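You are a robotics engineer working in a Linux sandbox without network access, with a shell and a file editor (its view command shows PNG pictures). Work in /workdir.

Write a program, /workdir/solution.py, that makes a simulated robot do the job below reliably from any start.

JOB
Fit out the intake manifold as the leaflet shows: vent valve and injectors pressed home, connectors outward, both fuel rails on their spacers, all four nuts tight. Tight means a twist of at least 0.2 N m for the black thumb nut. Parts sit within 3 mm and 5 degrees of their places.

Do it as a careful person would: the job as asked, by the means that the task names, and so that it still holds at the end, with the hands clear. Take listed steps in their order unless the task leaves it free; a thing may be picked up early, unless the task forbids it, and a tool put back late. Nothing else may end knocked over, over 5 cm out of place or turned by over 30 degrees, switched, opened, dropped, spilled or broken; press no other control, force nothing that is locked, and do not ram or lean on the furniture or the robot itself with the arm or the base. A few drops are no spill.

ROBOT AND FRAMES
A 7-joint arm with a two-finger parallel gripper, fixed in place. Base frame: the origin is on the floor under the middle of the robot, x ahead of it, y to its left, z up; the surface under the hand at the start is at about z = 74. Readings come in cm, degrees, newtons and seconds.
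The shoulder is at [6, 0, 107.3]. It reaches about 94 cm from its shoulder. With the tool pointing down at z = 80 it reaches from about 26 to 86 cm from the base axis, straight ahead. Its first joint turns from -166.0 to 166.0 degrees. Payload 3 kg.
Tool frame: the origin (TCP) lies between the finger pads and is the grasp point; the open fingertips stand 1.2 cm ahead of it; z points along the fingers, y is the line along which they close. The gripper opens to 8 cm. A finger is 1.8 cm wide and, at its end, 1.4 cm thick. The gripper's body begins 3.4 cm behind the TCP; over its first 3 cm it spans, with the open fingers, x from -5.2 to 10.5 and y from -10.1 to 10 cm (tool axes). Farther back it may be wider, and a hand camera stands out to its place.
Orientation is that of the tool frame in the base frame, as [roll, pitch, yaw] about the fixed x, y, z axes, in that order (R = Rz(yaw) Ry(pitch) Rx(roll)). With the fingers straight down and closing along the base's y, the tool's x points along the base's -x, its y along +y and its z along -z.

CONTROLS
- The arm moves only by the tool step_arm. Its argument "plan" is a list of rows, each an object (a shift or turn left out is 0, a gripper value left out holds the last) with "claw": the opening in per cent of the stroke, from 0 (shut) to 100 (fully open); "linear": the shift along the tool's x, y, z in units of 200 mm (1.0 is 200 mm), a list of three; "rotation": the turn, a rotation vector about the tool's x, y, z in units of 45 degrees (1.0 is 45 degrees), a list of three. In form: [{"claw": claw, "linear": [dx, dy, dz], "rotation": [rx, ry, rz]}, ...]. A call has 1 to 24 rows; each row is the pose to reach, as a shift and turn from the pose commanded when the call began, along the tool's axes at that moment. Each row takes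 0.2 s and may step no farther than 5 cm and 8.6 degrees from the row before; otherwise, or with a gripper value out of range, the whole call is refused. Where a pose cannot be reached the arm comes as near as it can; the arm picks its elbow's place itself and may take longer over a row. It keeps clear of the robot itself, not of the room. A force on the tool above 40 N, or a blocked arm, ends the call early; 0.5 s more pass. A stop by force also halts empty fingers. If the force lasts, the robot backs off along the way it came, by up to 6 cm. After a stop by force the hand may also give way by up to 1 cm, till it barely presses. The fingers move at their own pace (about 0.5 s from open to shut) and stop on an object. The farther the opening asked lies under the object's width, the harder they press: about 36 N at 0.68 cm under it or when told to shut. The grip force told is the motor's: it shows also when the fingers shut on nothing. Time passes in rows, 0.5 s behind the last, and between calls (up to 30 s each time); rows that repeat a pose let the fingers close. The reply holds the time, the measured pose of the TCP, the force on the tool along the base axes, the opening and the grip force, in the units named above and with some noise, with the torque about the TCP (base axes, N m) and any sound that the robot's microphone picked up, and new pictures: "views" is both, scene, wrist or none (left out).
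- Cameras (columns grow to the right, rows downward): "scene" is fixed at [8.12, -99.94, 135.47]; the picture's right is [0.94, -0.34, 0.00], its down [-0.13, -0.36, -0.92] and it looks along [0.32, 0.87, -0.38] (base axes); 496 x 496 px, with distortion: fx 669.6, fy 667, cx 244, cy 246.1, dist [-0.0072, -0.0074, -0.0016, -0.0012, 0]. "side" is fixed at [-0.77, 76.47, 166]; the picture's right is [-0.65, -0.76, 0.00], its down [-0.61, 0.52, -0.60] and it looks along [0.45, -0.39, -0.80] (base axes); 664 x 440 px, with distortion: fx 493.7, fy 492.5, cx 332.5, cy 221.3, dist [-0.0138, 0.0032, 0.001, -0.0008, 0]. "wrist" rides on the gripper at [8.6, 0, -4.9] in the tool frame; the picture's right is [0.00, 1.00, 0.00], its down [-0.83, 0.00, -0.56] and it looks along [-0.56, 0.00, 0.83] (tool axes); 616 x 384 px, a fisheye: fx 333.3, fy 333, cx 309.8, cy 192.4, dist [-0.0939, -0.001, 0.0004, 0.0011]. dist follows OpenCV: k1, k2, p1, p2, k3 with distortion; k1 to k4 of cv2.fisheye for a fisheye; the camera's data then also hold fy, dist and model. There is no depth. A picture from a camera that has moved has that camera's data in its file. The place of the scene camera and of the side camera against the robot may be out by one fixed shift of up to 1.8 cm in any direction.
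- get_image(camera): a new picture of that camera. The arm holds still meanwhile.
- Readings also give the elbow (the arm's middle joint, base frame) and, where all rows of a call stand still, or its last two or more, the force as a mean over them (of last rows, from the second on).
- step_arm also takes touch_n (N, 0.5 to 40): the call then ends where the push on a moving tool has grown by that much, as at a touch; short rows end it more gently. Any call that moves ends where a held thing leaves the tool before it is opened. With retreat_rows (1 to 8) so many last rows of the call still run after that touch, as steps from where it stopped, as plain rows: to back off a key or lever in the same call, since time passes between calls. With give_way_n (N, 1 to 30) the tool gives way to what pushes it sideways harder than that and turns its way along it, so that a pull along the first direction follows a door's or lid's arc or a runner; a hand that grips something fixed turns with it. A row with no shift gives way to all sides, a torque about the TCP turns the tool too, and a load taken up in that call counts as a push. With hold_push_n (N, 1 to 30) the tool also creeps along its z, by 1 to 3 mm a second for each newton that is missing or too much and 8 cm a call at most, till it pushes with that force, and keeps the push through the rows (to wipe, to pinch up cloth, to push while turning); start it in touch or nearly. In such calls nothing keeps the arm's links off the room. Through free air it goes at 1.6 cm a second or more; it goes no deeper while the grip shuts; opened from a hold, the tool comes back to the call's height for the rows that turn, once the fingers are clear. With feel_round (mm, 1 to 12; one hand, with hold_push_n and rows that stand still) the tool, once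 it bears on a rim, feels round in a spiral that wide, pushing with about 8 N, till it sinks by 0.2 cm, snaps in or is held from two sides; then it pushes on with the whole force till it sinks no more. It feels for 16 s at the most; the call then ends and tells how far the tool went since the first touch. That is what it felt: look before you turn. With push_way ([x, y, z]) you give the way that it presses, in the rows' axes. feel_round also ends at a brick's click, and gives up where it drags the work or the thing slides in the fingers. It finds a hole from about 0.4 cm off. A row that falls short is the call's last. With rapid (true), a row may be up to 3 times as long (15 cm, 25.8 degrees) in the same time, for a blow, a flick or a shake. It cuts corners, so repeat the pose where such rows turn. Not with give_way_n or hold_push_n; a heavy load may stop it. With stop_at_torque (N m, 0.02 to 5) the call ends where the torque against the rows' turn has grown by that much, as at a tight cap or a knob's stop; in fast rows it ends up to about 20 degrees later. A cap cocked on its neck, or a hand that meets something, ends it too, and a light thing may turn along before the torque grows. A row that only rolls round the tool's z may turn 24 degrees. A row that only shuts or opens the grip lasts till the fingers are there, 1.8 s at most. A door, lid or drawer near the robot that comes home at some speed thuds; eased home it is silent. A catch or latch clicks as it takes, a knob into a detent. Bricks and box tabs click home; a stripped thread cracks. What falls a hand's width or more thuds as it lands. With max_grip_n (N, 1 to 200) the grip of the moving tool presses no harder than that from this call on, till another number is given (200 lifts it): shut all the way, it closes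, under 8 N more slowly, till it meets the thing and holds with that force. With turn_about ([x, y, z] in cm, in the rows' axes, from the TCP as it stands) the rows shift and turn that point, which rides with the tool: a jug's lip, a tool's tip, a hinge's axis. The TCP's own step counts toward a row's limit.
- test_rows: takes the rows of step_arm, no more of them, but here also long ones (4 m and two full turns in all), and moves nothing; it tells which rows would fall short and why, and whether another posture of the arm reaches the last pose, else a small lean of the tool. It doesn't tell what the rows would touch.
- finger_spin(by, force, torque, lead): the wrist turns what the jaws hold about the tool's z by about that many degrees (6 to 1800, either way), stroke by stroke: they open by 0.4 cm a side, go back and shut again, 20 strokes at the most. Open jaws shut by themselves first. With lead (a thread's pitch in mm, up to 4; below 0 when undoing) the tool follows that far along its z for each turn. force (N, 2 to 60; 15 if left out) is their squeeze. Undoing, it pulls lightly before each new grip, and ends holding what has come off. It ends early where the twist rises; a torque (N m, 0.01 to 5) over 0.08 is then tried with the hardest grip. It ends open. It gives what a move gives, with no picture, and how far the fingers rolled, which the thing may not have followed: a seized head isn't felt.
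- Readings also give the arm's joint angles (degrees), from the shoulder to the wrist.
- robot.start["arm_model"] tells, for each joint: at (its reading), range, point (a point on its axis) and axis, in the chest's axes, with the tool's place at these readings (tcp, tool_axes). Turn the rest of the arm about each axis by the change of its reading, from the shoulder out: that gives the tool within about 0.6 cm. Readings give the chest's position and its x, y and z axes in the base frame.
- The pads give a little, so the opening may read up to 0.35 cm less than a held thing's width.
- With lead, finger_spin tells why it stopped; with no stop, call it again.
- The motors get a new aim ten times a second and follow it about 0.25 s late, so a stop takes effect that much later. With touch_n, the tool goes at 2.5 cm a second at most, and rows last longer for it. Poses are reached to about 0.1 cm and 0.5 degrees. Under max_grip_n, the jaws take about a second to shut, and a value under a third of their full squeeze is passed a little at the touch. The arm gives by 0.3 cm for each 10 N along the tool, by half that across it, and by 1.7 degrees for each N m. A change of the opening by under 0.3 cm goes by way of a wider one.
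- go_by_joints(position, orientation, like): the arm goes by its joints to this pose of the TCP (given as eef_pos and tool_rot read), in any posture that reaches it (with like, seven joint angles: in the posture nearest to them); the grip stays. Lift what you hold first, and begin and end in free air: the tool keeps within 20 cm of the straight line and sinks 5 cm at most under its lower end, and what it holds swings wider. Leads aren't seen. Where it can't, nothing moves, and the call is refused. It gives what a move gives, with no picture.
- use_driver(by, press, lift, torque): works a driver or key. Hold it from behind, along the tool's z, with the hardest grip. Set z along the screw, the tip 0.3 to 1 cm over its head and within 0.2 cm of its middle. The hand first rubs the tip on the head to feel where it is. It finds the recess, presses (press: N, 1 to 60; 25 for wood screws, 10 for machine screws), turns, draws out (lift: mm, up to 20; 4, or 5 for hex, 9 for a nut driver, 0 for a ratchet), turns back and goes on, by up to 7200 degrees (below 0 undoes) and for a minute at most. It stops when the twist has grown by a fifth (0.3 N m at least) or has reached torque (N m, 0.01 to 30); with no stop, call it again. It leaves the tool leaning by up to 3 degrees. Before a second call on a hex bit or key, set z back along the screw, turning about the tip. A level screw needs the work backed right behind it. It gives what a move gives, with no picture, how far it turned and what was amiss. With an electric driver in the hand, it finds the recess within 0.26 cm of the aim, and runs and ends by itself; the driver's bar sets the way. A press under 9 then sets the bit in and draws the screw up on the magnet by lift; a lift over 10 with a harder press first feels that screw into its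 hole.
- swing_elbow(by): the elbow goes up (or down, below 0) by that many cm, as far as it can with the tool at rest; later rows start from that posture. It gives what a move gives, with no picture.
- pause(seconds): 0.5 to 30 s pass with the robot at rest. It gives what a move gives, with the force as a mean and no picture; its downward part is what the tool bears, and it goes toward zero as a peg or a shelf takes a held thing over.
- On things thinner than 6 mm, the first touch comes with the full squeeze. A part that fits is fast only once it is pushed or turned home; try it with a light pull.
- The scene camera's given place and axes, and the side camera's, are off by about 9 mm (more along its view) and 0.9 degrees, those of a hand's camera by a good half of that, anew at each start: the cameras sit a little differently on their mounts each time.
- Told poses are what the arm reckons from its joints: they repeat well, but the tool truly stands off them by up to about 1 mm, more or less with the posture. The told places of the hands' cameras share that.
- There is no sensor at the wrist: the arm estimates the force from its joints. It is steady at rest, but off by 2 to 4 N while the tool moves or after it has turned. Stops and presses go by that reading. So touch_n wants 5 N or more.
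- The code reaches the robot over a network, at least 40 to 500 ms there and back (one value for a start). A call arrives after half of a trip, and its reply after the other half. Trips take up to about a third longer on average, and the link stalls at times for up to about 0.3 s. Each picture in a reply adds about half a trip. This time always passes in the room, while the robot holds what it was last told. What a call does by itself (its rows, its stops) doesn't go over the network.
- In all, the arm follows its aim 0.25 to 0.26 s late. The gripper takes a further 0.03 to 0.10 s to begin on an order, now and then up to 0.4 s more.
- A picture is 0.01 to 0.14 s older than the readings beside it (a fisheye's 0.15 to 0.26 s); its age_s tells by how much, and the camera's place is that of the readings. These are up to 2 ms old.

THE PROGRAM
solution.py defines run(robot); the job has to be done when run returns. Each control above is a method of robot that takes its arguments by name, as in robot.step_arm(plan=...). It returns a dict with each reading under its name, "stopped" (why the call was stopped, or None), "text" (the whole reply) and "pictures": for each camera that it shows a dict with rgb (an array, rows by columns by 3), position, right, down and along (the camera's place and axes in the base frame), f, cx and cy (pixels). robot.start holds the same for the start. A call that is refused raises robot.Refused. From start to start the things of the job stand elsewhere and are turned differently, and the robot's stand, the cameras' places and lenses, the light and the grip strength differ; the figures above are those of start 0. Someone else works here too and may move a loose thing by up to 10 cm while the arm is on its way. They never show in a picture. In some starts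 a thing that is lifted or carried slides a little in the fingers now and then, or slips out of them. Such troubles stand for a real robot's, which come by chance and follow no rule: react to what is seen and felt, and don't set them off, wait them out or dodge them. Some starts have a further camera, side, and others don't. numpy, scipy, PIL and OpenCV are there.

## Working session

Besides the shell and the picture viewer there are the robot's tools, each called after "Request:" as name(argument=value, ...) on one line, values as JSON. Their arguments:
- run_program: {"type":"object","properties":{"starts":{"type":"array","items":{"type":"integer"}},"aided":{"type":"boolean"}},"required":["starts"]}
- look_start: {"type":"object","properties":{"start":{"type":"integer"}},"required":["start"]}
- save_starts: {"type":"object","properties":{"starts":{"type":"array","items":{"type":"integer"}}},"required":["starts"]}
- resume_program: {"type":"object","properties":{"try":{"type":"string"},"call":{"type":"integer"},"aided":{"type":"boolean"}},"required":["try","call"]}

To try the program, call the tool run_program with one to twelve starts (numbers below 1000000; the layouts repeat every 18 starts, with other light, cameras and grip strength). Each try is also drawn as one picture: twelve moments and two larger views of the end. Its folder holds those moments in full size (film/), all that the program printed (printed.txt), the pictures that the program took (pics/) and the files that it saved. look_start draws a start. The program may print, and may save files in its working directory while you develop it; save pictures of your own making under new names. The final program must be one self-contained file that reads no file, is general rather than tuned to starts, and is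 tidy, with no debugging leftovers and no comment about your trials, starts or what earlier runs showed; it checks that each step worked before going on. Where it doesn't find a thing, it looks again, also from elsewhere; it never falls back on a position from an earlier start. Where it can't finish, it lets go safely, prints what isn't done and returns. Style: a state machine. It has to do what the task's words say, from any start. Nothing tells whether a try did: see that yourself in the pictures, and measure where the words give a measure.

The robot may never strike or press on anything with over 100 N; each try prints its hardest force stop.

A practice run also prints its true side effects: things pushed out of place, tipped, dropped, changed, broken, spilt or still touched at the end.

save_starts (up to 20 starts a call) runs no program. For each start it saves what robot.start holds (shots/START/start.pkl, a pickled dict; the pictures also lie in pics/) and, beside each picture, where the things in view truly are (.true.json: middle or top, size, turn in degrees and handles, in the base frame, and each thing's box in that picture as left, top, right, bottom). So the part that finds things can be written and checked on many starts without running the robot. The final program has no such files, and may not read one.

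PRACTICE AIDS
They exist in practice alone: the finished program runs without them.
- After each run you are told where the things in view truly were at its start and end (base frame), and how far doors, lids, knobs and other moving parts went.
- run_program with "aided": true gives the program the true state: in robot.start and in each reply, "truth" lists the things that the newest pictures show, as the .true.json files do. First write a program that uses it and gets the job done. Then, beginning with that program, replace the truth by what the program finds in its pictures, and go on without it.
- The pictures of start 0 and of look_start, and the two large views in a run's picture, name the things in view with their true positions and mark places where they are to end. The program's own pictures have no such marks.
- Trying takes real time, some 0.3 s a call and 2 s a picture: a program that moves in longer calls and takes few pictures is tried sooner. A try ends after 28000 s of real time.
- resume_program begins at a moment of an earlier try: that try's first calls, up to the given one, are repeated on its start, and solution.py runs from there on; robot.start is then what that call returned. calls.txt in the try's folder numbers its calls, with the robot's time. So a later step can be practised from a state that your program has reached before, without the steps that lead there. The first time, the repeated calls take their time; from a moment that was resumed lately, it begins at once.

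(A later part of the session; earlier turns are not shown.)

```bash
cd /workdir && cat src/h_hand.py
```

```text
# ----------------------------------------------------------------------------- skills

EMPTY = 0.9   # fingers closer than this hold nothing
RAIL_WIDTH = 2.19
INJECTOR_WIDTH = 3.505  # over its connector
THREAD = 0.1  # the studs' pitch
TORQUE = 0.23  # N m: what a nut needs, and a margin
FIRM = 28      # a grip that slips on a nut well above that twist
PUSH = {VALVE: 18, INJECTOR: 11, SPACER: 6}
CONNECTOR_GRIPS = [  # openings and poses: on the connector's sides, and from its end across the injector
    (3.2, [Pose([0, 1.8, 4.3], turn(EX, pitch) @ hand_down(yaw)) for pitch in (0, -15) for yaw in (-90, 90)]),
    (4.6, [Pose([0, 0.84, 4.3], turn(EY, pitch) @ hand_down(yaw)) for pitch in range(-40, 41, 10) for yaw in (0, 180)])]


class Hand:
    """Looking, fetching and handling. Each skill checks its outcome and raises Setback if it failed."""

    def __init__(self, arm, sight):
        self.arm, self.sight, self.world = arm, sight, sight.world
        self.planner, self.surveyor = Planner(self.world, arm), Surveyor(sight)
        self.part = self.hold = None  # what is held, and its pose in the tool frame

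    def expect(self, ran=True):
        if self.part:
            self.part.pose = self.arm.pose @ self.hold
            if self.arm.gap < EMPTY:
                raise Setback(f"the {self.part.shape.name} slipped out")
        if not ran:
            raise Setback(self.arm.stopped)

    def travel(self, goal, opening=None, **options):
        leap = self.planner.leap(goal, self.part, self.hold)
        if leap:
            self.arm.leap(*leap)
        path = self.planner.route(goal, opening or self.arm.gap, self.part, self.hold)
        arrived = self.arm.glide(path, step=2.6 if self.part else 4.7, opening=opening, **options)
        if not arrived and self.arm.gap > EMPTY:
            self.planner.failed.append(goal)
        self.expect(arrived)

    def shift(self, by, **options):
        self.expect(self.arm.move(self.arm.aim.shifted(by), **options))

    def look(self, target, distance, turned=0, lean=8, skipped=()):
        self.travel(self.planner.viewpoint(target, distance, turned, lean, skipped), opening=8, rest=2, look=True)
        return self.arm.view

    def search(self, shape, place):
        """Looks about a place for a part that the world lacks. Tells whether one was found."""
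        surveyor, views, lacking = self.surveyor, [], self.surveyor.lacking(shape)
        target = level(place) + (self.world.floor(place + 5 * UP) + 2) * UP
        if shape is RAIL:
            surveyor.find_rail([self.look(target, 40, turned, lean) for turned, lean in ((-70, 17), (0, 40), (0, 0), (70, 17))])
        for distance, turns in ((27, (-70, 70)), (38, (20, -150))) * (shape is not RAIL):
            if surveyor.lacking(shape) == lacking:
                views += [self.look(target, distance, turned, 17) for turned in turns]
                surveyor.find_small(shape, views)
        return surveyor.lacking(shape) < lacking

    def confirm(self, thing, view):
        """Refines a loose part's pose with a close picture. Tells whether the part is still there."""
        shape, sight = thing.shape, self.sight
        self.world.things.remove(thing)
        for views in [[view, *thing.views[:2]]] + [[view]] * (shape is not RAIL):
            if shape is RAIL:
                pose = self.surveyor.refine_rail(thing.pose, views)
            else:
                kept = sight.fit(shape, thing.pose, views, FREE if len(views) > 1 else RESTING)
                score, pose = self.surveyor.identify(shape, thing.pose(shape.mark), views)
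                pose = kept if sight.match(shape, kept, views) > score + 0.05 else pose
            score = sight.match(shape, pose, [view])
            note("confirm", len(views), "%.2f" % score, np.round(thing.pose.apart(pose), 2), shape=shape, pose=pose)  #dev
            if score > 0.45 and (shape is not RAIL or self.surveyor.ears_seen(pose, views) > 0.75):
                thing.pose, thing.views = pose, views
                self.world.things.append(thing)
                return True
        return False

    def measure(self, thing, home):
        """Measures how a part sits in its seat. Tells whether it is there at all."""
        shape, sight, own = thing.shape, self.sight, [thing]
        if shape is RAIL:
            views = [self.look(home(ear), 21, 0, lean, own) for ear, leans in zip(EARS, ((45, 0), (0, 45))) for lean in leans]
            pose = sight.fit(shape, home, views, (0.5, 0.5, 1.5, 5, 5, 2), own, home.R, (1.0, 0.5, 0.3, 0.15, 0.1))
            score, thing.pose = sight.match(shape, pose, views, own), pose
        else:
            views = [self.look(home(shape.middle), 19, 0, lean, own) for lean in (45, 0)]
            groups = [[home @ Pose(rise * UP, turn(UP, yaw)) for rise in (0, 0.6, 1.2)] for yaw in range(0, 360, 360 if shape.round else 15)]
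            pose = sight.fit(shape, home, views, (0.2, 0.2, 0.5, 3, 3, 15), own)
            score, thing.pose = max((sight.match(shape, pose, views, own) + 0.03, pose),
                                    sight.choose(shape, groups, views, (0.2, 0.2, 0.5, 3, 3, 15), 2, own), key=first)
        thing.views = views
        note("check %.2f" % score, np.round(home.local(thing.pose.p), 2), np.round(rotvec(home.R.T @ thing.pose.R), 1), shape=shape, pose=thing.pose)  #dev
        return score > 0.45

    def approach(self, thing, grasp):
        """Goes up to a thing and returns a close picture of it."""
        before, points = grasp.pose.shifted(-7 * grasp.pose.axis), thing.pose(thing.shape.points)
        if thing.shape is RAIL:
            thing.views = [self.look(ear, 21, skipped=[thing]) for ear in thing.pose(EARS)]
        if self.world.hidden((before @ CAMERA).p, points[norm(points - grasp.pose.p) < 6], [thing]).mean() > 0.4:
            return self.look(grasp.pose.p, 18, skipped=[thing])
        self.travel(before, opening=grasp.opening, rest=2, look=True)
        return self.arm.view

    def pick(self, thing, grasp):
        """Takes hold of a thing. Tells whether it sits in the fingers as planned."""
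        arm, before = self.arm, grasp.pose.shifted(-7 * grasp.pose.axis)
        self.travel(before, opening=grasp.opening, rest=1)
        if arm.move(grasp.pose, step=0.5, rest=1, touch_n=7) or norm(arm.pose.p - grasp.pose.p) < 0.5:
            arm.grip()
            if arm.gap > EMPTY:
                hold = top_first(thing.shape, arm.pose.inverse() @ thing.pose)
                self.part, self.hold = thing, squared(hold) if thing.shape is RAIL else hold
                return abs(arm.gap - RAIL_WIDTH) < 0.12 if thing.shape is RAIL else abs(arm.gap - grasp.width + 0.1) < 0.45
            arm.open(grasp.opening)
        arm.move(before, step=2)
        raise Setback(f"the fingers did not get hold of the {thing.shape.name}")

    def lift(self):
        self.shift(3 * self.planner.way_out(self.arm.gap, self.part, self.hold), step=0.8)

    def release(self, slack=SLACK):
        """Opens and draws back along the fingers."""
        arm = self.arm
        self.part.pose, self.part.views = arm.pose @ self.hold, ()
        self.part = self.hold = None
        arm.open(min(8, arm.gap + 2 * slack))
        arm.move(arm.aim.shifted(-5.5 * arm.aim.axis), step=1.5)

    def put_down(self):
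        """Sets the held part down in an open place."""
        goal = self.planner.free_place(self.part, self.hold)
        self.travel(goal.shifted(3 * UP), rest=1)
        self.arm.move(goal.shifted(0.05 * UP), step=0.35, rest=1, touch_n=9 if self.part.shape is RAIL else 6)
        self.release(0.75)

    def shove(self):
        """Rolls or drags the held rail, stretch by stretch so that the elbow can be kept up, and lets it go."""
        arm, path = self.arm, self.planner.shoving(self.part, self.arm.aim)[1]
        for stretch in (path[k:k + 4] for k in range(0, len(path), 4)):
            arm.raise_elbow()
            clear = self.planner.arm_room(arm.chain.inverse(stretch, arm.joints)[0]).min() > 0.3
            if not (clear and arm.move(*stretch, step=0.7, rest=1, touch_n=15)):
                break
        self.release()

    def see_hold(self, spread):
        """Measures how the part sits in the fingers; its slant may be off by spread degrees."""
        sight, view, shape, own = self.sight, self.arm.picture(), self.part.shape, [self.part]
        axis = view.tool.R @ self.hold.axis
        across = unit(np.cross(view.tool.R[:, 1], axis))
        axes = np.c_[across, np.cross(axis, across), axis]
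        slanted = [view.tool @ pivoted(self.hold, slant(self.hold) + more) for more in range(-spread, spread + 1, 10)]
        if shape is RAIL:  # the pads square it, and nothing in sight marks its length
            poses = [sight.fit(shape, pose, [view], (0.01, 0.07, 0.5, 0.3, 10, 0.01), own, axes) for pose in slanted]
            score, pose = max(((sight.match(shape, pose, [view], own), pose) for pose in poses), key=first)
            pose = pose @ Pose(EX * (pose.local(view.tool(0.6 * UP)) - self.hold.local(0.6 * UP)))
        else:
            groups = [[pose.shifted(x * across + z * axis) for x in (-0.5, 0, 0.5) for z in (-1, -0.5, 0, 0.5, 1)] for pose in slanted]
            score, pose = sight.choose(shape, groups, [view], (0.3, 0.1, 0.5, 3, 10, 8), 3, own, axes)
            options = [(score - 0.06 * abs(across @ (pose.p - view.tool(self.hold.p))), pose)]
            for give, credit in [(10, 0.04)] + [(0.5, 0.1)] * (shape in (SPACER, NUT) and spread < 30):  # a stub's slant shows poorly
                kept = sight.fit(shape, view.tool @ self.hold, [view], (0.07, 0.1, 0.5, 3, give, 8), own, axes, (0.3, 0.15, 0.1, 0.1))
                options.append((sight.match(shape, kept, [view], own) + credit, kept))
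            score, pose = max(options, key=first)
            askew = wrap(2 * heading(pose.R.T @ view.tool.R[:, 1]) - 180) / 2
            if shape is INJECTOR and abs(askew) < 13 and abs(self.arm.width - INJECTOR_WIDTH) < 0.028:
                pose = pose @ Pose(R=turn(UP, askew))  # the connector's end lies flat on a pad
        note("hold %.2f" % score, np.round(view.tool.local(pose(GRIP_HEIGHT[shape] * UP)), 2), "slant %.1f" % slant(view.tool.inverse() @ pose), np.round(self.hold.apart(view.tool.inverse() @ pose), 2), shape=shape, pose=pose)  #dev
        if score < 0.45:
            raise Setback(f"the {shape.name} does not sit in the fingers as it should")
        self.part.pose, self.hold = pose, view.tool.inverse() @ pose

    def right(self, degrees):
        """Turns the held part between the pads to about this slant."""
        start, *path = self.planner.stroke(self.part, self.hold, degrees)
        self.travel(start, rest=1)
        self.arm.send([self.arm.aim] * 3, opening=0, max_grip_n=3)
        self.arm.move(*path, step=0.5, rest=1, touch_n=14)
        self.arm.grip()
        self.hold = pivoted(self.hold, degrees)
        clear = self.arm.aim.shifted(0.8 * self.world.frame.R[:, 0])
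        self.expect(self.arm.move(clear, Pose(level(clear.p) + start.p * UP, clear.R), step=1.5, rest=3, look=True))
        self.see_hold(40)

    def line_up(self, placing):
        """Holds the part just over its seat. Returns the tool pose at which it will be home."""
        seat, goal, world = placing.seat, placing.pose, self.world
        above = (seat.depth + 0.9) * UP
        self.travel(goal.shifted(above + 1.5 * UP))
        for _ in range(4):
            self.expect(self.arm.move(goal.shifted(above), step=0.8, rest=3, look=True))
            self.see_hold(20)
            frame = self.sight.fit(MANIFOLD, world.frame, [self.arm.view], (0.15, 0.15, 0.03, 0.01, 0.01, 0.1),
                                   [world.manifold], reaches=(0.25, 0.12, 0.1))
            before, goal = goal, aligned(seat.shape, self.hold, frame @ seat.pose, goal)
            note("line up", np.round(frame(seat.pose.p) - world.frame(seat.pose.p), 2), np.round(before.apart(goal), 2))  #dev
            if self.planner.room([goal], hand_boxes(self.arm.gap)[2:], [self.part])[0] < 0 or angle(goal.axis, -UP) > 62:
                raise Setback(f"the {seat.shape.name} has shifted in the fingers")
            if np.all(np.array(before.apart(goal)) < (0.6, 4)):
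                self.expect(self.arm.move(goal.shifted(above - 0.4 * UP), step=0.3, rest=1))
                note("line err", np.round(self.arm.pose.p - goal.p - above + 0.4 * UP, 2), np.round(rotvec(self.arm.pose.R @ goal.R.T), 2))  #dev
                return goal
        raise Setback(f"the {seat.shape.name} does not keep still in the fingers")

    def feel_in(self):
        self.arm.move(self.arm.aim, rest=3, hold_push_n=8, feel_round=4, push_way=(-self.arm.aim.R[2]).tolist())
        note("felt")  #dev
        self.expect()

    def insert(self, goal, seat):
        """Lowers the part into its bore or onto its stud, feeling for the way if need be. Tells whether it went in."""
        def height():
            return arm.pose.p[2] - goal.p[2]

        arm, shape, sounds = self.arm, seat.shape, len(self.arm.sounds)
        ran = arm.move(goal.shifted((seat.depth - (0.7 if shape is NUT else 0.95)) * UP), step=0.15, rest=1, touch_n=5)
        self.expect()
        if not ran and height() > seat.depth - 0.6:
            self.feel_in()
        if shape in (VALVE, INJECTOR):
            self.press(PUSH[shape])
            return len(arm.sounds) > sounds or height() < 0.1
        if shape is SPACER:
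            arm.move(arm.aim.shifted((goal.p[2] + 0.1 - arm.aim.p[2]) * UP), step=0.3, rest=1, touch_n=8)
        return height() < (1.2 if shape is NUT else 3.5)

    def thread(self, home, radius):
        """Lowers a rail in circles onto the tips of its studs. Tells whether both have found its ears."""
        arm, rail, goal = self.arm, self.part, home @ self.hold.inverse()
        self.expect(arm.move(goal.shifted(2.8 * UP), step=0.3, rest=2))
        goal = goal.shifted((arm.aim.p - arm.pose.p) * UP)
        rows = [goal.turned(turn(UP, 3.5 * radius * np.sin(0.63 * k)), goal.p).shifted(radius * turn(UP, 52 * k)[0] + z * UP)
                for k, z in enumerate(np.linspace(2.25, 1.8, 21))]
        arm.send(rows + [goal.shifted(1.8 * UP)] * 3, look=True, touch_n=18)
        self.expect()
        self.see_hold(10)
        note("circled", np.round(home.local(rail.pose(EARS)) - EARS, 2).tolist())  #dev
        flat = Pose(level(rail.pose.p) + (home.p[2] + 1.7) * UP, turn(UP, heading(rail.pose.R[:, 0])))
        arm.move(flat @ self.hold.inverse(), step=0.1, rest=3, look=True, touch_n=18)
        self.expect()
        self.see_hold(10)
        note("levelled", np.round(home.local(rail.pose(EARS)) - EARS, 2).tolist(), arm.force)  #dev
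        if (rail.pose(EARS) - home(EARS))[:, 2].max() < 2.05:
            return True
        self.shift(1.6 * UP, step=0.3)
        return False

    def lay(self, goal):
        """Lays a rail on its spacers. It would jam on one stud alone, so it is threaded on both first."""
        def height():
            return self.part.middle[2] - home(RAIL.middle)[2]

        home = goal @ self.hold
        if not any(self.thread(home, radius) for radius in (0.2, 0.25, 0.45, 0.65)):
            return False
        self.arm.move(self.arm.aim.shifted((0.1 - height()) * UP), step=0.15, rest=1, touch_n=8)
        self.expect()
        if height() > 0.5:
            self.feel_in()
        return height() < 0.5

    def press(self, force):
        """Pushes down, by small steps, until the push has grown to this force."""
        arm = self.arm
        for _ in range(20):
            if arm.force[2] > force:
                return
            self.shift(-np.clip((force - arm.force[2]) / 45, 0.08, 0.25) * UP, rest=2)
        raise Setback("the part gives way")

    def straddle(self, thing, point, preferred=()):
        """Sets the fingers about a fitted part: with a preferred grip, or else straight down at point. Returns their opening."""
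        plain = 2 * thing.shape.radius + 1.3, [Pose(point, self.world.frame.R @ hand_down(yaw)) for yaw in range(0, 360, 15)]
        opening, goal = self.planner.straddling([*preferred, plain], [thing] + [self.world.manifold] * (thing.shape is not INJECTOR))
        self.travel(goal.shifted(2.5 * UP), opening=opening, rest=1)
        self.expect(self.arm.move(goal, step=0.5, rest=1, touch_n=7))
        return opening

    def adjust(self, thing, home):
        """Takes a fitted part from above, turns it as its seat wants and presses it home."""
        arm, shape = self.arm, thing.shape
        upright = Pose(level(home.p) + thing.pose.p * UP, turn(UP, heading(thing.pose.R[:, 0])))
        stiff = shape is INJECTOR and thing.seat.fast  # then it turns only by its connector
        self.straddle(thing, upright((shape.height if shape is INJECTOR else GRIP_HEIGHT[shape]) * UP),
                      [(opening, [upright @ pose for pose in poses]) for opening, poses in CONNECTOR_GRIPS if stiff])
        arm.grip()
        if not shape.round:
            arm.move(arm.aim.turned(home.R @ upright.R.T, home.p), rest=2)
            arm.move(arm.aim.shifted(level(arm.pose.p - arm.aim.p)), rest=2)
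        self.press(PUSH[shape])
        arm.open(arm.gap + 2 * SLACK)
        self.shift(4 * UP, step=1.5)

    def tighten(self, nut, home):
        """Runs a nut down its stud, then turns on until a firm grip slips on it. Tells whether it came tight."""
        def centre():
            arm.open(opening)
            self.expect(arm.move(Pose(point, swing(arm.aim.axis, -UP) @ arm.aim.R), step=0.5, rest=1))

        arm, point, tight = self.arm, home(GRIP_HEIGHT[NUT] * UP), False
        opening = self.straddle(nut, point)
        degrees = 360 * np.clip(nut.pose.p[2] - home.p[2] + 0.3, 0.1, 1.2) / THREAD
        while degrees > 30 and not tight:
            reply = arm.call("finger_spin", by=min(degrees, 1800), force=FIRM if degrees < 900 else 15, torque=TORQUE, lead=10 * THREAD)
            reached = re.search(r"about ([0-9.]+) N m|rose to the torque", arm.stopped or "")
            tight = bool(reached) and float(reached[1] or TORQUE) >= TORQUE
            degrees -= max(reply.get("fingers rolled", 0), 300)
            note("spun", tight, reply.get("fingers rolled"), arm.stopped, np.round(arm.pose.p - point, 2))  #dev
            centre()
        arm.move(arm.aim @ Pose(R=turn(UP, min(0, arm.chain.high[6] - 100 - arm.joints[6]))))
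        arm.grip(FIRM)
        arm.move(arm.aim @ Pose(R=turn(UP, 80)))
        arm.open(opening)
        self.shift(5 * UP, step=1.5)
        return tight
```

```bash
cd /workdir && cat src/g_plan.py
```

```text
# --------------------------------------------------------------------------- planning

Grasp = collections.namedtuple("Grasp", "cost pose width opening direct")
Placing = collections.namedtuple("Placing", "cost seat pose")

GRIP_HEIGHT = {INJECTOR: 3.95, VALVE: 2.7, SPACER: 2.4, NUT: 1.85, RAIL: 1.6}
SLACK = 0.45  # how far each finger opens to let go
STEEP = 42    # a part that slants more than this is righted by its top end
CARRY = 8.0   # the added cost of a grasp that serves only to move a part to a better place
ELBOW_OUT = np.array([-45, -22, 65, -5, 60, 20, -35])  # from a tightly folded posture, to the side where the forearm has room
PROBE = [(0, 0, 4, 0.1, 0.1, 4)]  # an upright needle, for telling how far things stand from a place


def slant(hold):
    """By how much a held part is turned, between the pads, from hanging along the fingers."""
    return np.degrees(np.arctan2(-hold.axis[0], -hold.axis[2]))


def pivoted(hold, degrees):
    """The held part after it has turned between the pads to this slant."""
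    return hold.turned(turn(EY, degrees - slant(hold)), hold(hold.local(0.2 * UP) * UP))


def top_first(shape, hold):
    """A spacer has no top of its own: the end nearer the hand serves."""
    return hold @ Pose(SPACER.height * UP, UPENDED) if shape is SPACER and hold.axis[2] > 0 else hold


def squared(hold):
    """A held rail once its faces lie flat on the pads."""
    k = abs(hold.R[1]).argmax()
    return hold.turned(swing(hold.R[:, k], EY * np.sign(hold.R[1, k])), np.zeros(3))


def aligned(shape, hold, target, tool):
    """The tool pose that brings a held part to target; for a round part the one turned least from tool."""
    if shape.round:
        held = tool @ hold
        target = Pose(target.p, swing(held.axis, target.axis) @ held.R)
    return target @ hold.inverse()


def is_shoved(thing, grasp):
    """A rail is lifted only by its middle; from elsewhere it is rolled or dragged."""
    return thing.shape is RAIL and abs(thing.pose.local(grasp.pose.p)[0]) > 3.4


def trailing(head, tail, step, count):
    """The motions of a long thing whose head is drawn on, step by step, while its tail trails."""
    motions = [Pose()]
    for _ in range(count):
        at, behind = motions[-1]([head, tail])
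        motions.append(motions[-1].turned(turn(UP, heading(at + step - behind) - heading(at - behind)), at).shifted(step))
    return motions


class Planner:
    """Chooses poses and paths that the arm reaches and that keep clear of what is known."""

    def __init__(self, world, arm):
        self.world, self.arm, self.chain = world, arm, arm.chain
        self.failed = []  # tool poses at which something did not work

    def room(self, poses, boxes, skipped=()):
        return np.minimum(clearance(poses, boxes, self.world.others(*skipped)), lowest(poses, boxes) - self.world.bench)

    def laden_room(self, poses, gap, thing, hold):
        """Room for the hand together with what it may hold."""
        gaps = self.room(poses, hand_boxes(gap), [thing])
        return np.minimum(gaps, self.room([o @ hold for o in poses], thing.shape.boxes, [thing])) if hold else gaps

    def arm_room(self, q):
        """The gap between the wrist with the forearm and the things, in these postures."""
        _, _, points, axes = self.chain.forward(q)
        poses = [Pose(p, np.c_[np.cross(y, z), y, z]) for p, y, z in zip(points[:, 5], axes[:, 5], -axes[:, 4])]
        return self.room(poses, np.array([[0, 3.8, 0, 3, 9, 4.8], [0, 3.8, 13, 4.8, 9, 16]]))

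    def effort(self, poses, lift=0):
        """The cost of being at these poses, and so far above: strain, the turn to get there, and failures there."""
        q, strain = self.chain.inverse(poses)
        if lift:
            strain = np.maximum(strain, self.chain.inverse([o.shifted(lift * UP) for o in poses])[1])
        cost = np.where(self.arm_room(q) > 0.5, 2 * strain + abs(q[:, 6] - self.arm.joints[6]) / 900, np.inf)
        p, R = stack(poses)
        for pose in self.failed:
            alike = 1.8 * (np.einsum("nij,ij->n", R, pose.R) > 2.85) + 1.5 * (abs(R[:, :, 1] @ pose.R[:, 1]) > 0.95)
            cost += alike * (norm(p - pose.p) < 2)
        return cost

    def tightness(self, poses, gap, skipped, lifts=(0.6, 2.0, 4.0, 7.0)):
        """The cost of narrow room for the hand at these poses and above them; infinite where there is none."""
        boxes = hand_boxes(gap)
        above = np.min([self.room([o.shifted(lift * UP) for o in poses], boxes, skipped) for lift in lifts], 0)
        return np.where(np.minimum(self.room(poses, boxes, skipped), above) > 0.1, 4 * ramp(above, 0.85, 0) ** 2, np.inf)

    def tracks(self, sweep):
        """Ways with the ends and turns of a sweep: itself, and lanes over, before and behind the manifold."""
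        yield sweep
        a, b = self.world.frame.local([sweep[0].p, sweep[-1].p])
        for lane in (0, -3, 3, -16, 16, a[1], b[1]):
            corners = self.world.frame([a, *((np.clip(u, -26, 26), lane, z) for u, _, z in (a, b)), b])
            gone = np.r_[0, np.cumsum(norm(np.diff(corners, axis=0)) + 1e-6)]
            places = np.transpose([np.interp(np.linspace(0, gone[-1], len(sweep)), gone, along) for along in corners.T])
            yield [Pose(p, o.R) for p, o in zip(places, sweep)]

    def raised(self, track, floors, clear):
        """A path over the track, as little above the floors as is clear, with a rise and a descent at its ends."""
        heights, blocked = np.array(floors), np.arange(len(track))
        while len(blocked):
            poses = [track[k].shifted((heights[k] + more - track[k].p[2]) * UP) for k in blocked for more in (0, 3)]
            blocked = blocked[~clear(poses).reshape(-1, 2).all(1)]
            heights[blocked] += 0.8
        gone = np.cumsum([0] + [d + a / 8 for d, a in (a.apart(b) for a, b in zip(track, track[1:]))])
        heights = np.max(heights - 0.9 * np.maximum(0, abs(gone - gone[:, None]) - 1.5), 1)
        across = [o.shifted((z - o.p[2]) * UP) for o, z in zip(track, heights)]
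        up, down = ([track[k].toward(across[k], share) for share in np.arange(10) / 10] for k in (0, -1))
        return up + across + down[::-1]

    def hazard(self, path, shape, hold):
        """How likely a part that fell from this path would be lost, off the bench or down between the runners."""
        held = [o @ hold for o in path]
        middles = np.array([o(shape.middle) for o in held])
        u, v, _ = abs(self.world.frame.local(middles)).T
        over_plenum = (u < 20) & (v < 5)
        bounce = 1 + 0.35 * np.maximum(0, lowest(held, shape.boxes) - self.world.bench - LEDGE[2] * over_plenum)
        to_runners = np.where(over_plenum, 5 - v, 1.5 * np.hypot(np.maximum(0, u - 20), np.maximum(0, v - 12)))
        to_edge = np.array([self.world.margin(p) for p in middles])
        spans = [max(d, a / 3) for d, a in (a.apart(b) for a, b in zip(path, path[1:]))]
        return spans @ (0.02 + 0.5 * np.exp(-to_runners / bounce) + np.exp(-np.maximum(0, to_edge) / bounce))[1:]

    def route(self, goal, gap, thing=None, hold=None):
        """A clear path to goal. A part is carried low, and where a fall would do least harm."""
        room = functools.partial(self.laden_room, gap=gap, thing=thing, hold=hold)
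        boxes, margin, (sweep, postures) = hand_boxes(gap), 1.2 if hold else 1.8, self.arm.sweep(goal)
        if not sweep:
            raise Setback("out of reach")
        gaps = room(sweep)
        if np.all(np.array(goal.apart(sweep[0])) < (5, 45)) and gaps.min() > max(0.3, min(margin, *gaps[[0, -1]] - 0.1)):
            return sweep
        heights = stack(sweep)[0][:, 2]
        under = np.minimum(lowest(sweep, boxes), lowest([o @ hold for o in sweep], thing.shape.boxes) if hold else np.inf)
        floors = heights - under + self.world.bench + (2.5 if hold else 5)
        kept = [0, -1] if hold else slice(None)
        floors[kept] = np.maximum(floors, heights)[kept]
        options = []
        for track in self.tracks(sweep):
            path = self.raised(track, floors, lambda poses: room(poses) > margin)
            q, strain = self.chain.inverse(path[10:-10:2], postures[::2])
            cost = np.sum(20 * np.isinf(strain) + 100 * (self.arm_room(q) < 0.3) + (q[:, 5] < 8))  # a straight wrist may flip
            options.append((cost + (self.hazard(path, thing.shape, hold) if hold else 0), path))
            if options[-1][0] == 0:
                break
        return min(options, key=first)[1]

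    def leap(self, goal, thing, hold):
        """A pose over goal, with its posture, to go to by the joints where rows would leave the arm twisted; or None."""
        arm, usual = self.arm, self.chain.inverse([goal])[0][0]
        flipped, folded = abs(arm.joints[4]) > 90 and abs(arm.joints[4] - usual[4]) > 90, usual[3] > self.chain.high[3]
        adrift = arm.joints[2] < 20 if folded else abs(arm.joints[2]) > 25 or abs(arm.joints[6] - usual[6]) > 90
        if not flipped and (thing or not adrift):
            return None
        highs = [goal.shifted(max(0, arm.aim.p[2] - goal.p[2]) * UP)]
        highs += [o.shifted(more * UP) for o in highs * int(flipped or folded) + [arm.aim] * int(flipped) for more in (6, 15)]
        ends, strains = self.chain.inverse(highs)
        if folded:
            ends = self.chain.inverse(highs, ends + ELBOW_OUT)[0]
        for high, end in itertools.compress(zip(highs, ends), strains < (3 if flipped or folded else 1)):
            postures = np.linspace(arm.joints, end, 40)
            p, R = self.chain.forward(postures)[:2]
            gaps = self.laden_room(list(map(Pose, p, R)), arm.gap, thing, hold)
            if (gaps.min() > (gaps[0] - 0.1 if flipped else 1.9) and self.arm_room(postures).min() > 1.9
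                    and norm(p - np.linspace(p[0], p[-1], 40)).max() < 17 and p[:, 2].min() > min(p[[0, -1], 2]) - 4):
                return high, end
        return None

    def viewpoint(self, target, distance, turned=0, lean=8, skipped=()):
        """A pose for a picture of target, as near as can be to the given turn from facing outward and lean."""
        options = [(abs(more) / 30 + extra / 25 + back / 8,
                    viewpoint(target, distance + back, heading(target - self.chain.shoulder) + turned + more, lean + extra))
                   for more in (0, -30, 30, -60, 60, -120, 120, 180) for extra in (0, 10, 20, 30, 40) for back in (0, 6, 14)]
        costs, poses = zip(*options)
        costs = costs + self.effort(poses) + 100 * (self.room(poses, hand_boxes(8)) < 1.9)
        costs += [6 * self.world.hidden((o @ CAMERA).p, target + 0.7 * sphere(6), skipped).mean() for o in poses]
        if costs.min() > 99:
            raise Setback("no place to look from")
        return poses[costs.argmin()]

    def way_out(self, gap, thing, hold):
        """The direction in which the hand, with what it holds, gets clear most easily."""
        now = self.arm.aim

        def room(way):
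            path = [now.shifted(way * far) for far in (0.7, 1.5, 2.5, 4)]
            return np.minimum(0.6, self.laden_room(path, gap, thing, hold)).sum() + way[2]

        return max([UP, -now.axis, *unit(UP + 0.6 * circle(8))], key=room)

    def closings(self, thing, direct):
        """Directions in which the fingers may close on a thing, each with a cost."""
        R, axis = thing.pose.R, thing.pose.axis
        if thing.shape is RAIL:  # across its faces, or along it on an ear
            ways = [(0, R @ turn(EX, face + roll) @ EY) for roll in range(-20, 21, 5) for face in ((0,) if direct else (0, 90))]
            ways += [(abs(yaw) / 15 + abs(roll) / 20, turn(np.cross(UP, R[:, 0]), roll) @ turn(UP, yaw) @ R[:, 0])
                     for yaw in (0, -15, 15) for roll in (0, -12, 12) if not direct]
        elif not direct:
            ways = [(2 * np.sin(2 * np.radians(angle(way, axis))) ** 2, way) for way in self.world.frame.R.dot(circle(24)[:12].T).T]
        elif thing.shape is INJECTOR:
            ways = [((off / 13) ** 2, R @ turn(UP, off) @ EY) for off in (-15, -10, -5, 0, 5, 10, 15)]
            ways += [(0.6 + (off / 25) ** 2, R @ turn(UP, off) @ EX) for off in (-20, -10, 0, 10, 20)]
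        else:
            start = unit(np.cross(axis, UP if abs(axis[2]) < 0.98 else self.world.frame.R[:, 0]))
            ways = [(0, turn(axis, degrees) @ start) for degrees in range(0, 180, 15)]
        return [(cost + 3.5 * abs(way[2]), side * way) for cost, way in ways for side in (-1, 1) if abs(way[2]) < 0.55]

    def grip_places(self, thing, R, direct):
        """Where on a thing the tool may stand, each with a cost."""
        shape, height = thing.shape, GRIP_HEIGHT[thing.shape]
        if shape is RAIL:
            if abs(R[:, 1] @ thing.pose.R[:, 0]) > 0.7:
                spots = [(out, ear + [0, -out, 0.4]) for ear in EARS for out in (0.1, 0.45)]
            else:
                spots = [(x * x / 3, shape.core + x * EX) for x in np.arange(-2.8, 3, 0.7)]
                spots += [(0, shape.core + side * x * EX) for x in np.arange(4, 20, 1.4) for side in (-1, 1) if not direct]
            return [(cost + rise, thing.pose(spot) + (0.4 + rise) * UP) for cost, spot in spots for rise in (0, 0.4, 0.8)]
        heights = [height]
        if shape is SPACER:
            heights = [shape.core[2] + (height - shape.core[2]) * round(thing.pose.axis[2])]
        if not direct:
            heights = [shape.core[2]] + [z for z in np.arange(0.6, shape.height, 0.9) if abs(thing.pose.axis @ R[:, 1]) < 0.8]
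        rises = (0, 0.2, 0.4, 0.6, 0.85) + (1.1, 1.35) * int(shape is SPACER and abs(thing.pose.axis[2]) > 0.9)
        spots = [z * UP for z in heights] + [height * UP + out * EY for out in (2.15, 2.7) if shape is INJECTOR and not direct]
        return [(1.5 * rise ** 2 + 3 * abs(x) + (not direct) * norm(spot - height * UP) / 3, thing.pose(spot) + rise * UP + x * R[:, 0])
                for spot in spots for rise in rises for x in ((0,) if direct and not shape.round else (0, -0.45, 0.45))]

    def grasp_options(self, thing, direct):
        """Costs and poses, cheapest first."""
        options = []
        for (cost, way), pitch in itertools.product(self.closings(thing, direct), range(-40, 51 if direct else 71, 10)):
            z = turn(way, pitch) @ unit(way * way[2] - UP)
            R = np.c_[np.cross(way, z), way, z]
            for more, place in self.grip_places(thing, R, direct):
                askew = direct and slant(top_first(thing.shape, Pose(place, R).inverse() @ thing.pose))
                more += (askew / 120) ** 4 if thing.shape is INJECTOR else abs(askew) / 40
                options.append((cost + more + (pitch / 45) ** 2 + CARRY * (not direct), Pose(place, R)))
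        floors = lowest([pose for _, pose in options], hand_boxes(2))
        return sorted(itertools.compress(options, floors > self.world.bench + 0.1), key=first)

    def grasp(self, thing, seats, limit=np.inf):
        """The best grasp of a thing, if any. A direct one lets it be fitted at one of the seats, another only moved."""
        cloud = thing.pose(np.r_[thing.shape.points, thing.shape.skin[:, :3]])
        best, verdicts = Grasp(limit, None, 0, 0, False), {}
        for direct in (True, False) if seats else (False,):
            options = self.grasp_options(thing, direct) if direct or best.cost > CARRY else []
            while options and options[0][0] < best.cost - 0.15 * (best.cost % CARRY if best.pose else 0):
                batch, options = [self.enclose(cloud, *option, direct) for option in options[:150]], options[150:]
                for grasp in self.feasible(thing, [grasp for grasp in batch if grasp], best.cost):
                    if grasp.cost < best.cost:
                        dragged = is_shoved(thing, grasp) and abs(grasp.pose.R[:, 1] @ thing.pose.R[:, 0]) < 0.7
                        key = direct, dragged or grasp.pose.R.round(2).tobytes(), round(thing.pose.local(grasp.pose.p)[0] / 6)
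                        if key not in verdicts:
                            verdicts[key] = self.outlook(thing, grasp, seats)
                        best = min(best, grasp._replace(cost=grasp.cost + verdicts[key], direct=direct and verdicts[key] < CARRY), key=first)
        return best if best.pose else None

    @staticmethod
    def enclose(cloud, cost, pose, direct):
        """The grasp with the fingers evenly about what lies between them."""
        x, y, z = pose.local(cloud[norm(cloud - pose.p) < 8]).T
        padded, sure = (y[(abs(x) < 0.9 - rim) & (abs(z - 0.2) < 1 - rim)] for rim in (0, 0.3))
        passed = y[(abs(x) < 1.1) & (z < 1.3)]
        if len(padded) and np.ptp(padded) > 1.1 and not np.any((abs(x) < 2.2) & (z < -3.2)):
            middle = (padded.min() + padded.max()) / 2
            cost += 2 * (not direct) * ramp(np.ptp(passed) - np.ptp(np.r_[middle, sure]), 0.3, 1.5)  # held by the pads' rims only
            if abs(passed - middle).max() < 3.75:
                return Grasp(cost, pose.shifted(middle * pose.R[:, 1]), np.ptp(padded), 2 * abs(passed - middle).max(), direct)
        return None

    def feasible(self, thing, grasps, limit):
        """Those of the grasps that are in reach and have room, with their openings; cheapest first."""
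        sized, found = collections.defaultdict(list), []
        gaps = self.room([g.pose for g in grasps], hand_boxes(0)[6:], [thing]) if grasps else []
        for (grasp, gap), (slack, cost) in itertools.product(zip(grasps, gaps), ((0.7, 0), (0.45, 0.4), (0.22, 1.2))):
            if gap > 0.1 and grasp.cost + cost < limit:
                sized[min(8.0, round(5 * grasp.opening + 10 * slack) / 5)].append(grasp._replace(cost=grasp.cost + cost))
        for opening, group in sized.items():
            boxes = hand_boxes(opening)
            group = list(itertools.compress(group, self.room([g.pose for g in group], boxes[:6], [thing]) > 0.1))
            if group:
                poses = [g.pose for g in group]
                way_in = np.min([self.room([o.shifted(-back * o.axis) for o in poses], boxes, [thing]) for back in (1.5, 3.5, 7)]
                                + [clearance(poses, boxes[7:], [thing]) - 0.1], 0)
                costs = np.minimum(self.tightness(poses, opening, [thing]), 2.5 + 4 * ramp(way_in, 0.85, 0) ** 2)
                costs[way_in < 0.1] = np.inf
                found += [g._replace(cost=g.cost + cost, opening=opening) for g, cost in zip(group, costs) if g.cost + cost < limit]
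        efforts = np.maximum(*(self.effort([g.pose.shifted(-back * g.pose.axis) for g in found]) for back in (0, 7))) if found else []
        return sorted((g._replace(cost=g.cost + effort) for g, effort in zip(found, efforts) if np.isfinite(effort)), key=first)

    def outlook(self, thing, grasp, seats):
        """What it would cost to fit a thing, or else to set it down, after this grasp."""
        hold = top_first(thing.shape, grasp.pose.inverse() @ thing.pose)
        if is_shoved(thing, grasp):
            return 0.5 * self.shoving(thing, grasp.pose)[0]
        if thing.shape is RAIL:
            return 0.5 * self.placing(thing, squared(hold), seats).cost if grasp.direct else 3
        cost = 0.5 * self.righting(thing, hold, seats)[0] if grasp.direct else np.inf
        return cost if cost < CARRY else CARRY * grasp.direct + 0.5 * self.lowered(thing.shape, hold, grasp.pose, grasp.width)[0]

    def righting(self, thing, hold, seats):
        """The cost of fitting a held part, and the slant to which it has to be turned next, if any."""
        options, now = [(self.placing(thing, hold, seats).cost, None)], slant(hold)
        cocked = thing.shape is INJECTOR and 0.5 < abs(hold.R[1, 1]) < 0.972  # it would roll off its connector's edge
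        if thing.shape in (INJECTOR, VALVE, SPACER) and options[0][0] > 1.2:
            if STEEP <= abs(now) < 118:
                aim = np.sign(now) * (18 if thing.shape is INJECTOR else 28)
                options.append((self.righting(thing, pivoted(hold, aim), seats)[0] + 1, aim))
            for aim in (0, -12, 12, -28, 28, -37, 37) if abs(now) < STEEP and not cocked else ():
                strokes = np.ceil(abs(aim - now) / 35)
                if abs(aim - now) > 7 and min(options, key=first)[0] > strokes + 2 * (abs(aim) > 12):
                    options.append((self.placing(thing, pivoted(hold, aim), seats).cost + strokes, now + (aim - now) / strokes))
        return min(options, key=first)

    def placing(self, thing, hold, seats):
        """The best seat and tool pose for a held part."""
        yaws = range(0, 360, 15 if thing.shape.round else 360)
        options = [(seat, self.world.frame @ seat.pose @ Pose(R=turn(UP, yaw)) @ hold.inverse()) for seat in seats for yaw in yaws]
        poses, tilt = [pose for _, pose in options], angle(hold.axis, -UP)
        if tilt > 62:
            return Placing(np.inf, None, None)
        x, y, z = hold(thing.shape.points).T
        gap = np.ptp(np.r_[0, y[(abs(x) < 1) & (z < 1.3)]]) + 2 * SLACK
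        stud = [self.world.manifold] * (thing.shape in (SPACER, NUT))
        cramped = np.array([seat.cramped for seat, _ in options])  # such seats go first, while there is a choice
        costs = self.effort(poses, seats[0].depth + 2.4) + self.tightness(poses, gap, [thing] + stud)
        costs += (tilt / 35) ** 2 + 1.6 * (cramped.max() - cramped)
        if stud:
            costs += np.where(clearance(poses, hand_boxes(gap), stud) > 0.1, 0, np.inf)
        return Placing(costs.min(), *options[costs.argmin()])

    def straddling(self, grips, skipped):
        """The best opening and pose, from openings with their poses that are given in order of preference."""
        options = []
        for rank, (gap, poses) in enumerate(grips):
            options += zip(3 * rank + self.effort(poses, 2.5) + self.tightness(poses, gap, skipped), itertools.repeat(gap), poses)
        cost, gap, pose = min(options, key=first)
        if not np.isfinite(cost):
            raise Setback("no room above a fitted part")
        return gap, pose

    def stroke(self, thing, hold, degrees):
        """A path along which the plenum's blind end turns a lightly held part to this slant."""
        before, side = slant(hold), np.sign(slant(hold) - degrees)
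        holds = [pivoted(hold, now) for now in np.linspace(before, degrees, 8)]
        if abs(before) < STEEP:  # sideways, with its foot against the wall
            R, path = turn(EY, 8 - side * degrees) @ hand_down(90 - 90 * side), []
            for turned in holds:
                points, foot = turned(thing.shape.points) @ R.T, R @ turned.p
                edge = min(foot[2] + 1.1, -1.5)
                path.append(Pose(LEDGE - [points[points[:, 2] < edge, 0].min(initial=0), foot[1], edge], R))
            start = path[0].shifted(1.2 * EX)
        else:  # downward, with its top end on the edge
            R = hand_down(90 + 90 * side)
            points = hold(thing.shape.points) @ R.T
            touch = -points[points[:, 0] < -1, 2].min(initial=0)
            path = [Pose(LEDGE + [1.3, -(R @ hold(thing.shape.core))[1], z], R) for z in np.linspace(touch, -2.3, 8)]
            start = path[0].shifted(1.2 * UP)
        options = []
        for aside in (0, -1.8, 1.8, -3.6, 3.6):
            poses = [self.world.frame @ o.shifted(aside * EY) for o in [start] + path]
            gap = min(self.room(poses, hand_boxes(self.arm.gap), [thing, self.world.casting]).min(),
                      self.room([o @ h for o, h in zip(poses[1:], holds)], thing.shape.boxes, [thing, self.world.casting]).min())
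            if gap > 0.1 and np.isfinite(self.chain.inverse(poses)[1]).all():
                options.append((min(gap, 1) - abs(aside) / 20, poses))
        if not options:
            raise Setback(f"no way to right the {thing.shape.name}")
        return max(options, key=first)[1]

    def lowered(self, shape, hold, now, gap):
        """The tool pose, pitched from now, that best stands the held part on the bench, with its cost."""
        options, boxes = [], hand_boxes(gap + 1.5)
        now = now.turned(swing(now.R[:, 1], level(now.R[:, 1])), now.p)
        for pitch in range(-100, 101, 10) if shape is not RAIL else range(-50, 51, 2):
            tool = now.turned(turn(now.R[:, 1], pitch), now.p)
            held = tool @ hold
            foot, hand = held(shape.points)[:, 2].min(), lowest([tool], boxes)[0] - 0.25
            askew = min(angle(held.R[2], rest[2]) for rest in shape.rests) * (1 + 4 * (shape is RAIL))
            askew += angle(held.axis, UP) * shape.round * (1 + (shape is NUT))
            options.append((3 * max(0, foot - hand) + askew / 30 + (angle(tool.axis, -UP) / 50) ** 4,
                            tool.shifted((self.world.bench - min(foot, hand)) * UP)))
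        return min(options, key=first)

    def free_place(self, thing, hold):
        """A tool pose that sets the held part down in an open place within easy reach."""
        world, low = self.world, self.lowered(thing.shape, hold, self.arm.aim, self.arm.gap)[1]
        spots = [world.frame([u, v, 0]) for u in range(-56, 57, 2) for v in range(-24, 31, 2)]
        spots = [Pose(p) for p in spots if world.margin(p) > 5 and 33 < norm(level(p - self.chain.shoulder)) < 74]
        others = world.others(thing)
        merit = clearance(spots, PROBE, others, 7.0) + clearance(spots, PROBE, [world.casting] + world.loose(LEAFLET), 14.0) / 2
        merit += [min(15, world.margin(o.p)) / 2.5 - norm(o.p - low.p) / 25 for o in spots]
        merit -= [3 * any(norm(level(o.p - failed.p)) < 12 for failed in self.failed[-4:]) for o in spots]
        foot = level(low(hold(thing.shape.middle))) + world.bench * UP
        options = [(abs(yaw) / 200 - merit[k], low.turned(turn(UP, yaw), foot).shifted(spots[k].p - foot))
                   for k in np.argsort(-merit)[:150:3] for yaw in range(-180, 180, 30)]
        costs, poses = zip(*options)
        costs = costs + self.effort(poses) + self.tightness([o.shifted(0.3 * UP) for o in poses], self.arm.gap + 1.5, [thing])
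        costs += 100 * (clearance([o @ hold for o in poses], thing.shape.boxes, others) < 0.8)
        if thing.shape is RAIL:
            overhang = [max(0, 2 - min(map(world.margin, o(hold(RAIL.blocks[-2:, :3]))))) for o in poses]
            costs += 2 * (self.awkwardness(thing, [o @ hold for o in poses]) + overhang)
        if costs.min() > 50:
            raise Setback("no free place")
        return poses[costs.argmin()]

    def awkwardness(self, rail, places):
        """Roughly what it would cost, in each of these places, to take a rail by its middle or to roll it upright."""
        rolled = places[0].axis[2] < 0.7
        if rolled:
            grips = [Pose(level(ear) + (self.world.bench + 3) * UP, hand_down(heading(o.R[:, 0]) - 90) @ turn(EY, pitch))
                     for o in places for ear in o(EARS) for pitch in (-20, 20, 60)]
        else:
            grips = [Pose(o(RAIL.core) + 0.9 * UP, hand_down(heading(o.R[:, 0]) + yaw) @ turn(EX, roll))
                     for o in places for yaw in (0, 180) for roll in (0, -12, 12)]
        reach = norm(level(stack(grips)[0] - self.chain.shoulder))
        gaps = clearance(grips, hand_boxes(4), self.world.others(rail), 3.0)
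        costs = np.minimum(6, self.effort(grips)) + (3 - gaps) / 2 + 4 * ramp(gaps, 1, 0) + np.maximum(0, abs(reach - 55) - 20) / 3
        return costs.reshape(len(places), -1, 3 if rolled else 1).max(2).min(1)

    def shoving(self, rail, tool):
        """The cost and the tool's path for rolling a rail upright by an ear, or for dragging it into easy reach."""
        def passable(motions):
            poses = [(motion @ tool).shifted(0.3 * UP) for motion in motions]
            return poses[:leading(np.isfinite(self.effort(poses)) & (self.room(poses, hand_boxes(2.6), [rail]) > 0.1))]

        pose, others, options = rail.pose, self.world.others(rail), [(np.inf, [])]
        rolled, x = pose.axis[2] < 0.7, pose.local(tool.p)[0]
        if rolled and abs(tool.R[:, 1] @ pose.R[:, 0]) > 0.7:
            edge = pose([0, RAIL.blocks[0, 4], RAIL.height * (pose.axis[2] < -0.7)])
            path = passable([Pose().turned(turn(pose.R[:, 0], degrees), edge) for degrees in range(0, 81, 5)])
            return 17 - len(path) if len(path) > 12 else np.inf, path
        tail = pose(-170 / np.copysign(abs(x) + 0.5, x) * EX)  # the point that stays still under a sideways push
        least = clearance([pose], RAIL.boxes, others, 0.5)[0] - 0.15, min(8, self.world.margin(pose.p) - 0.5)
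        for way in circle(8) @ turn(UP, -heading(pose.R[:, 0])):
            motions = trailing(tool.p, tail, 1.3 * way, 20)
            places = [motion @ pose for motion in motions]
            gaps = np.c_[clearance(places, RAIL.boxes, others), [self.world.margin(o.p) for o in places]]
            path = passable(motions[:leading(np.all(gaps > least, 1))])
            costs = self.awkwardness(rail, places[:len(path) + 1]) + 8 * rolled
            options += [(costs[k] + k / 12, path[:k + 1]) for k in range(2, len(path))]
        return min(options, key=first)

    def hemmed_in(self, thing, seats):
        """Whether a part would be hard to take once these seats are filled."""
        fitted = [Thing(seat.shape, self.world.frame @ seat.pose) for seat in seats]
        if clearance([Pose(thing.middle)], PROBE, fitted, 12.0)[0] > 11:
            return False
        now = self.grasp(thing, [])
        self.world.things += fitted
        later = now and self.grasp(thing, [], now.cost + 3)
        self.world.things = self.world.others(*fitted)
        return not later
```

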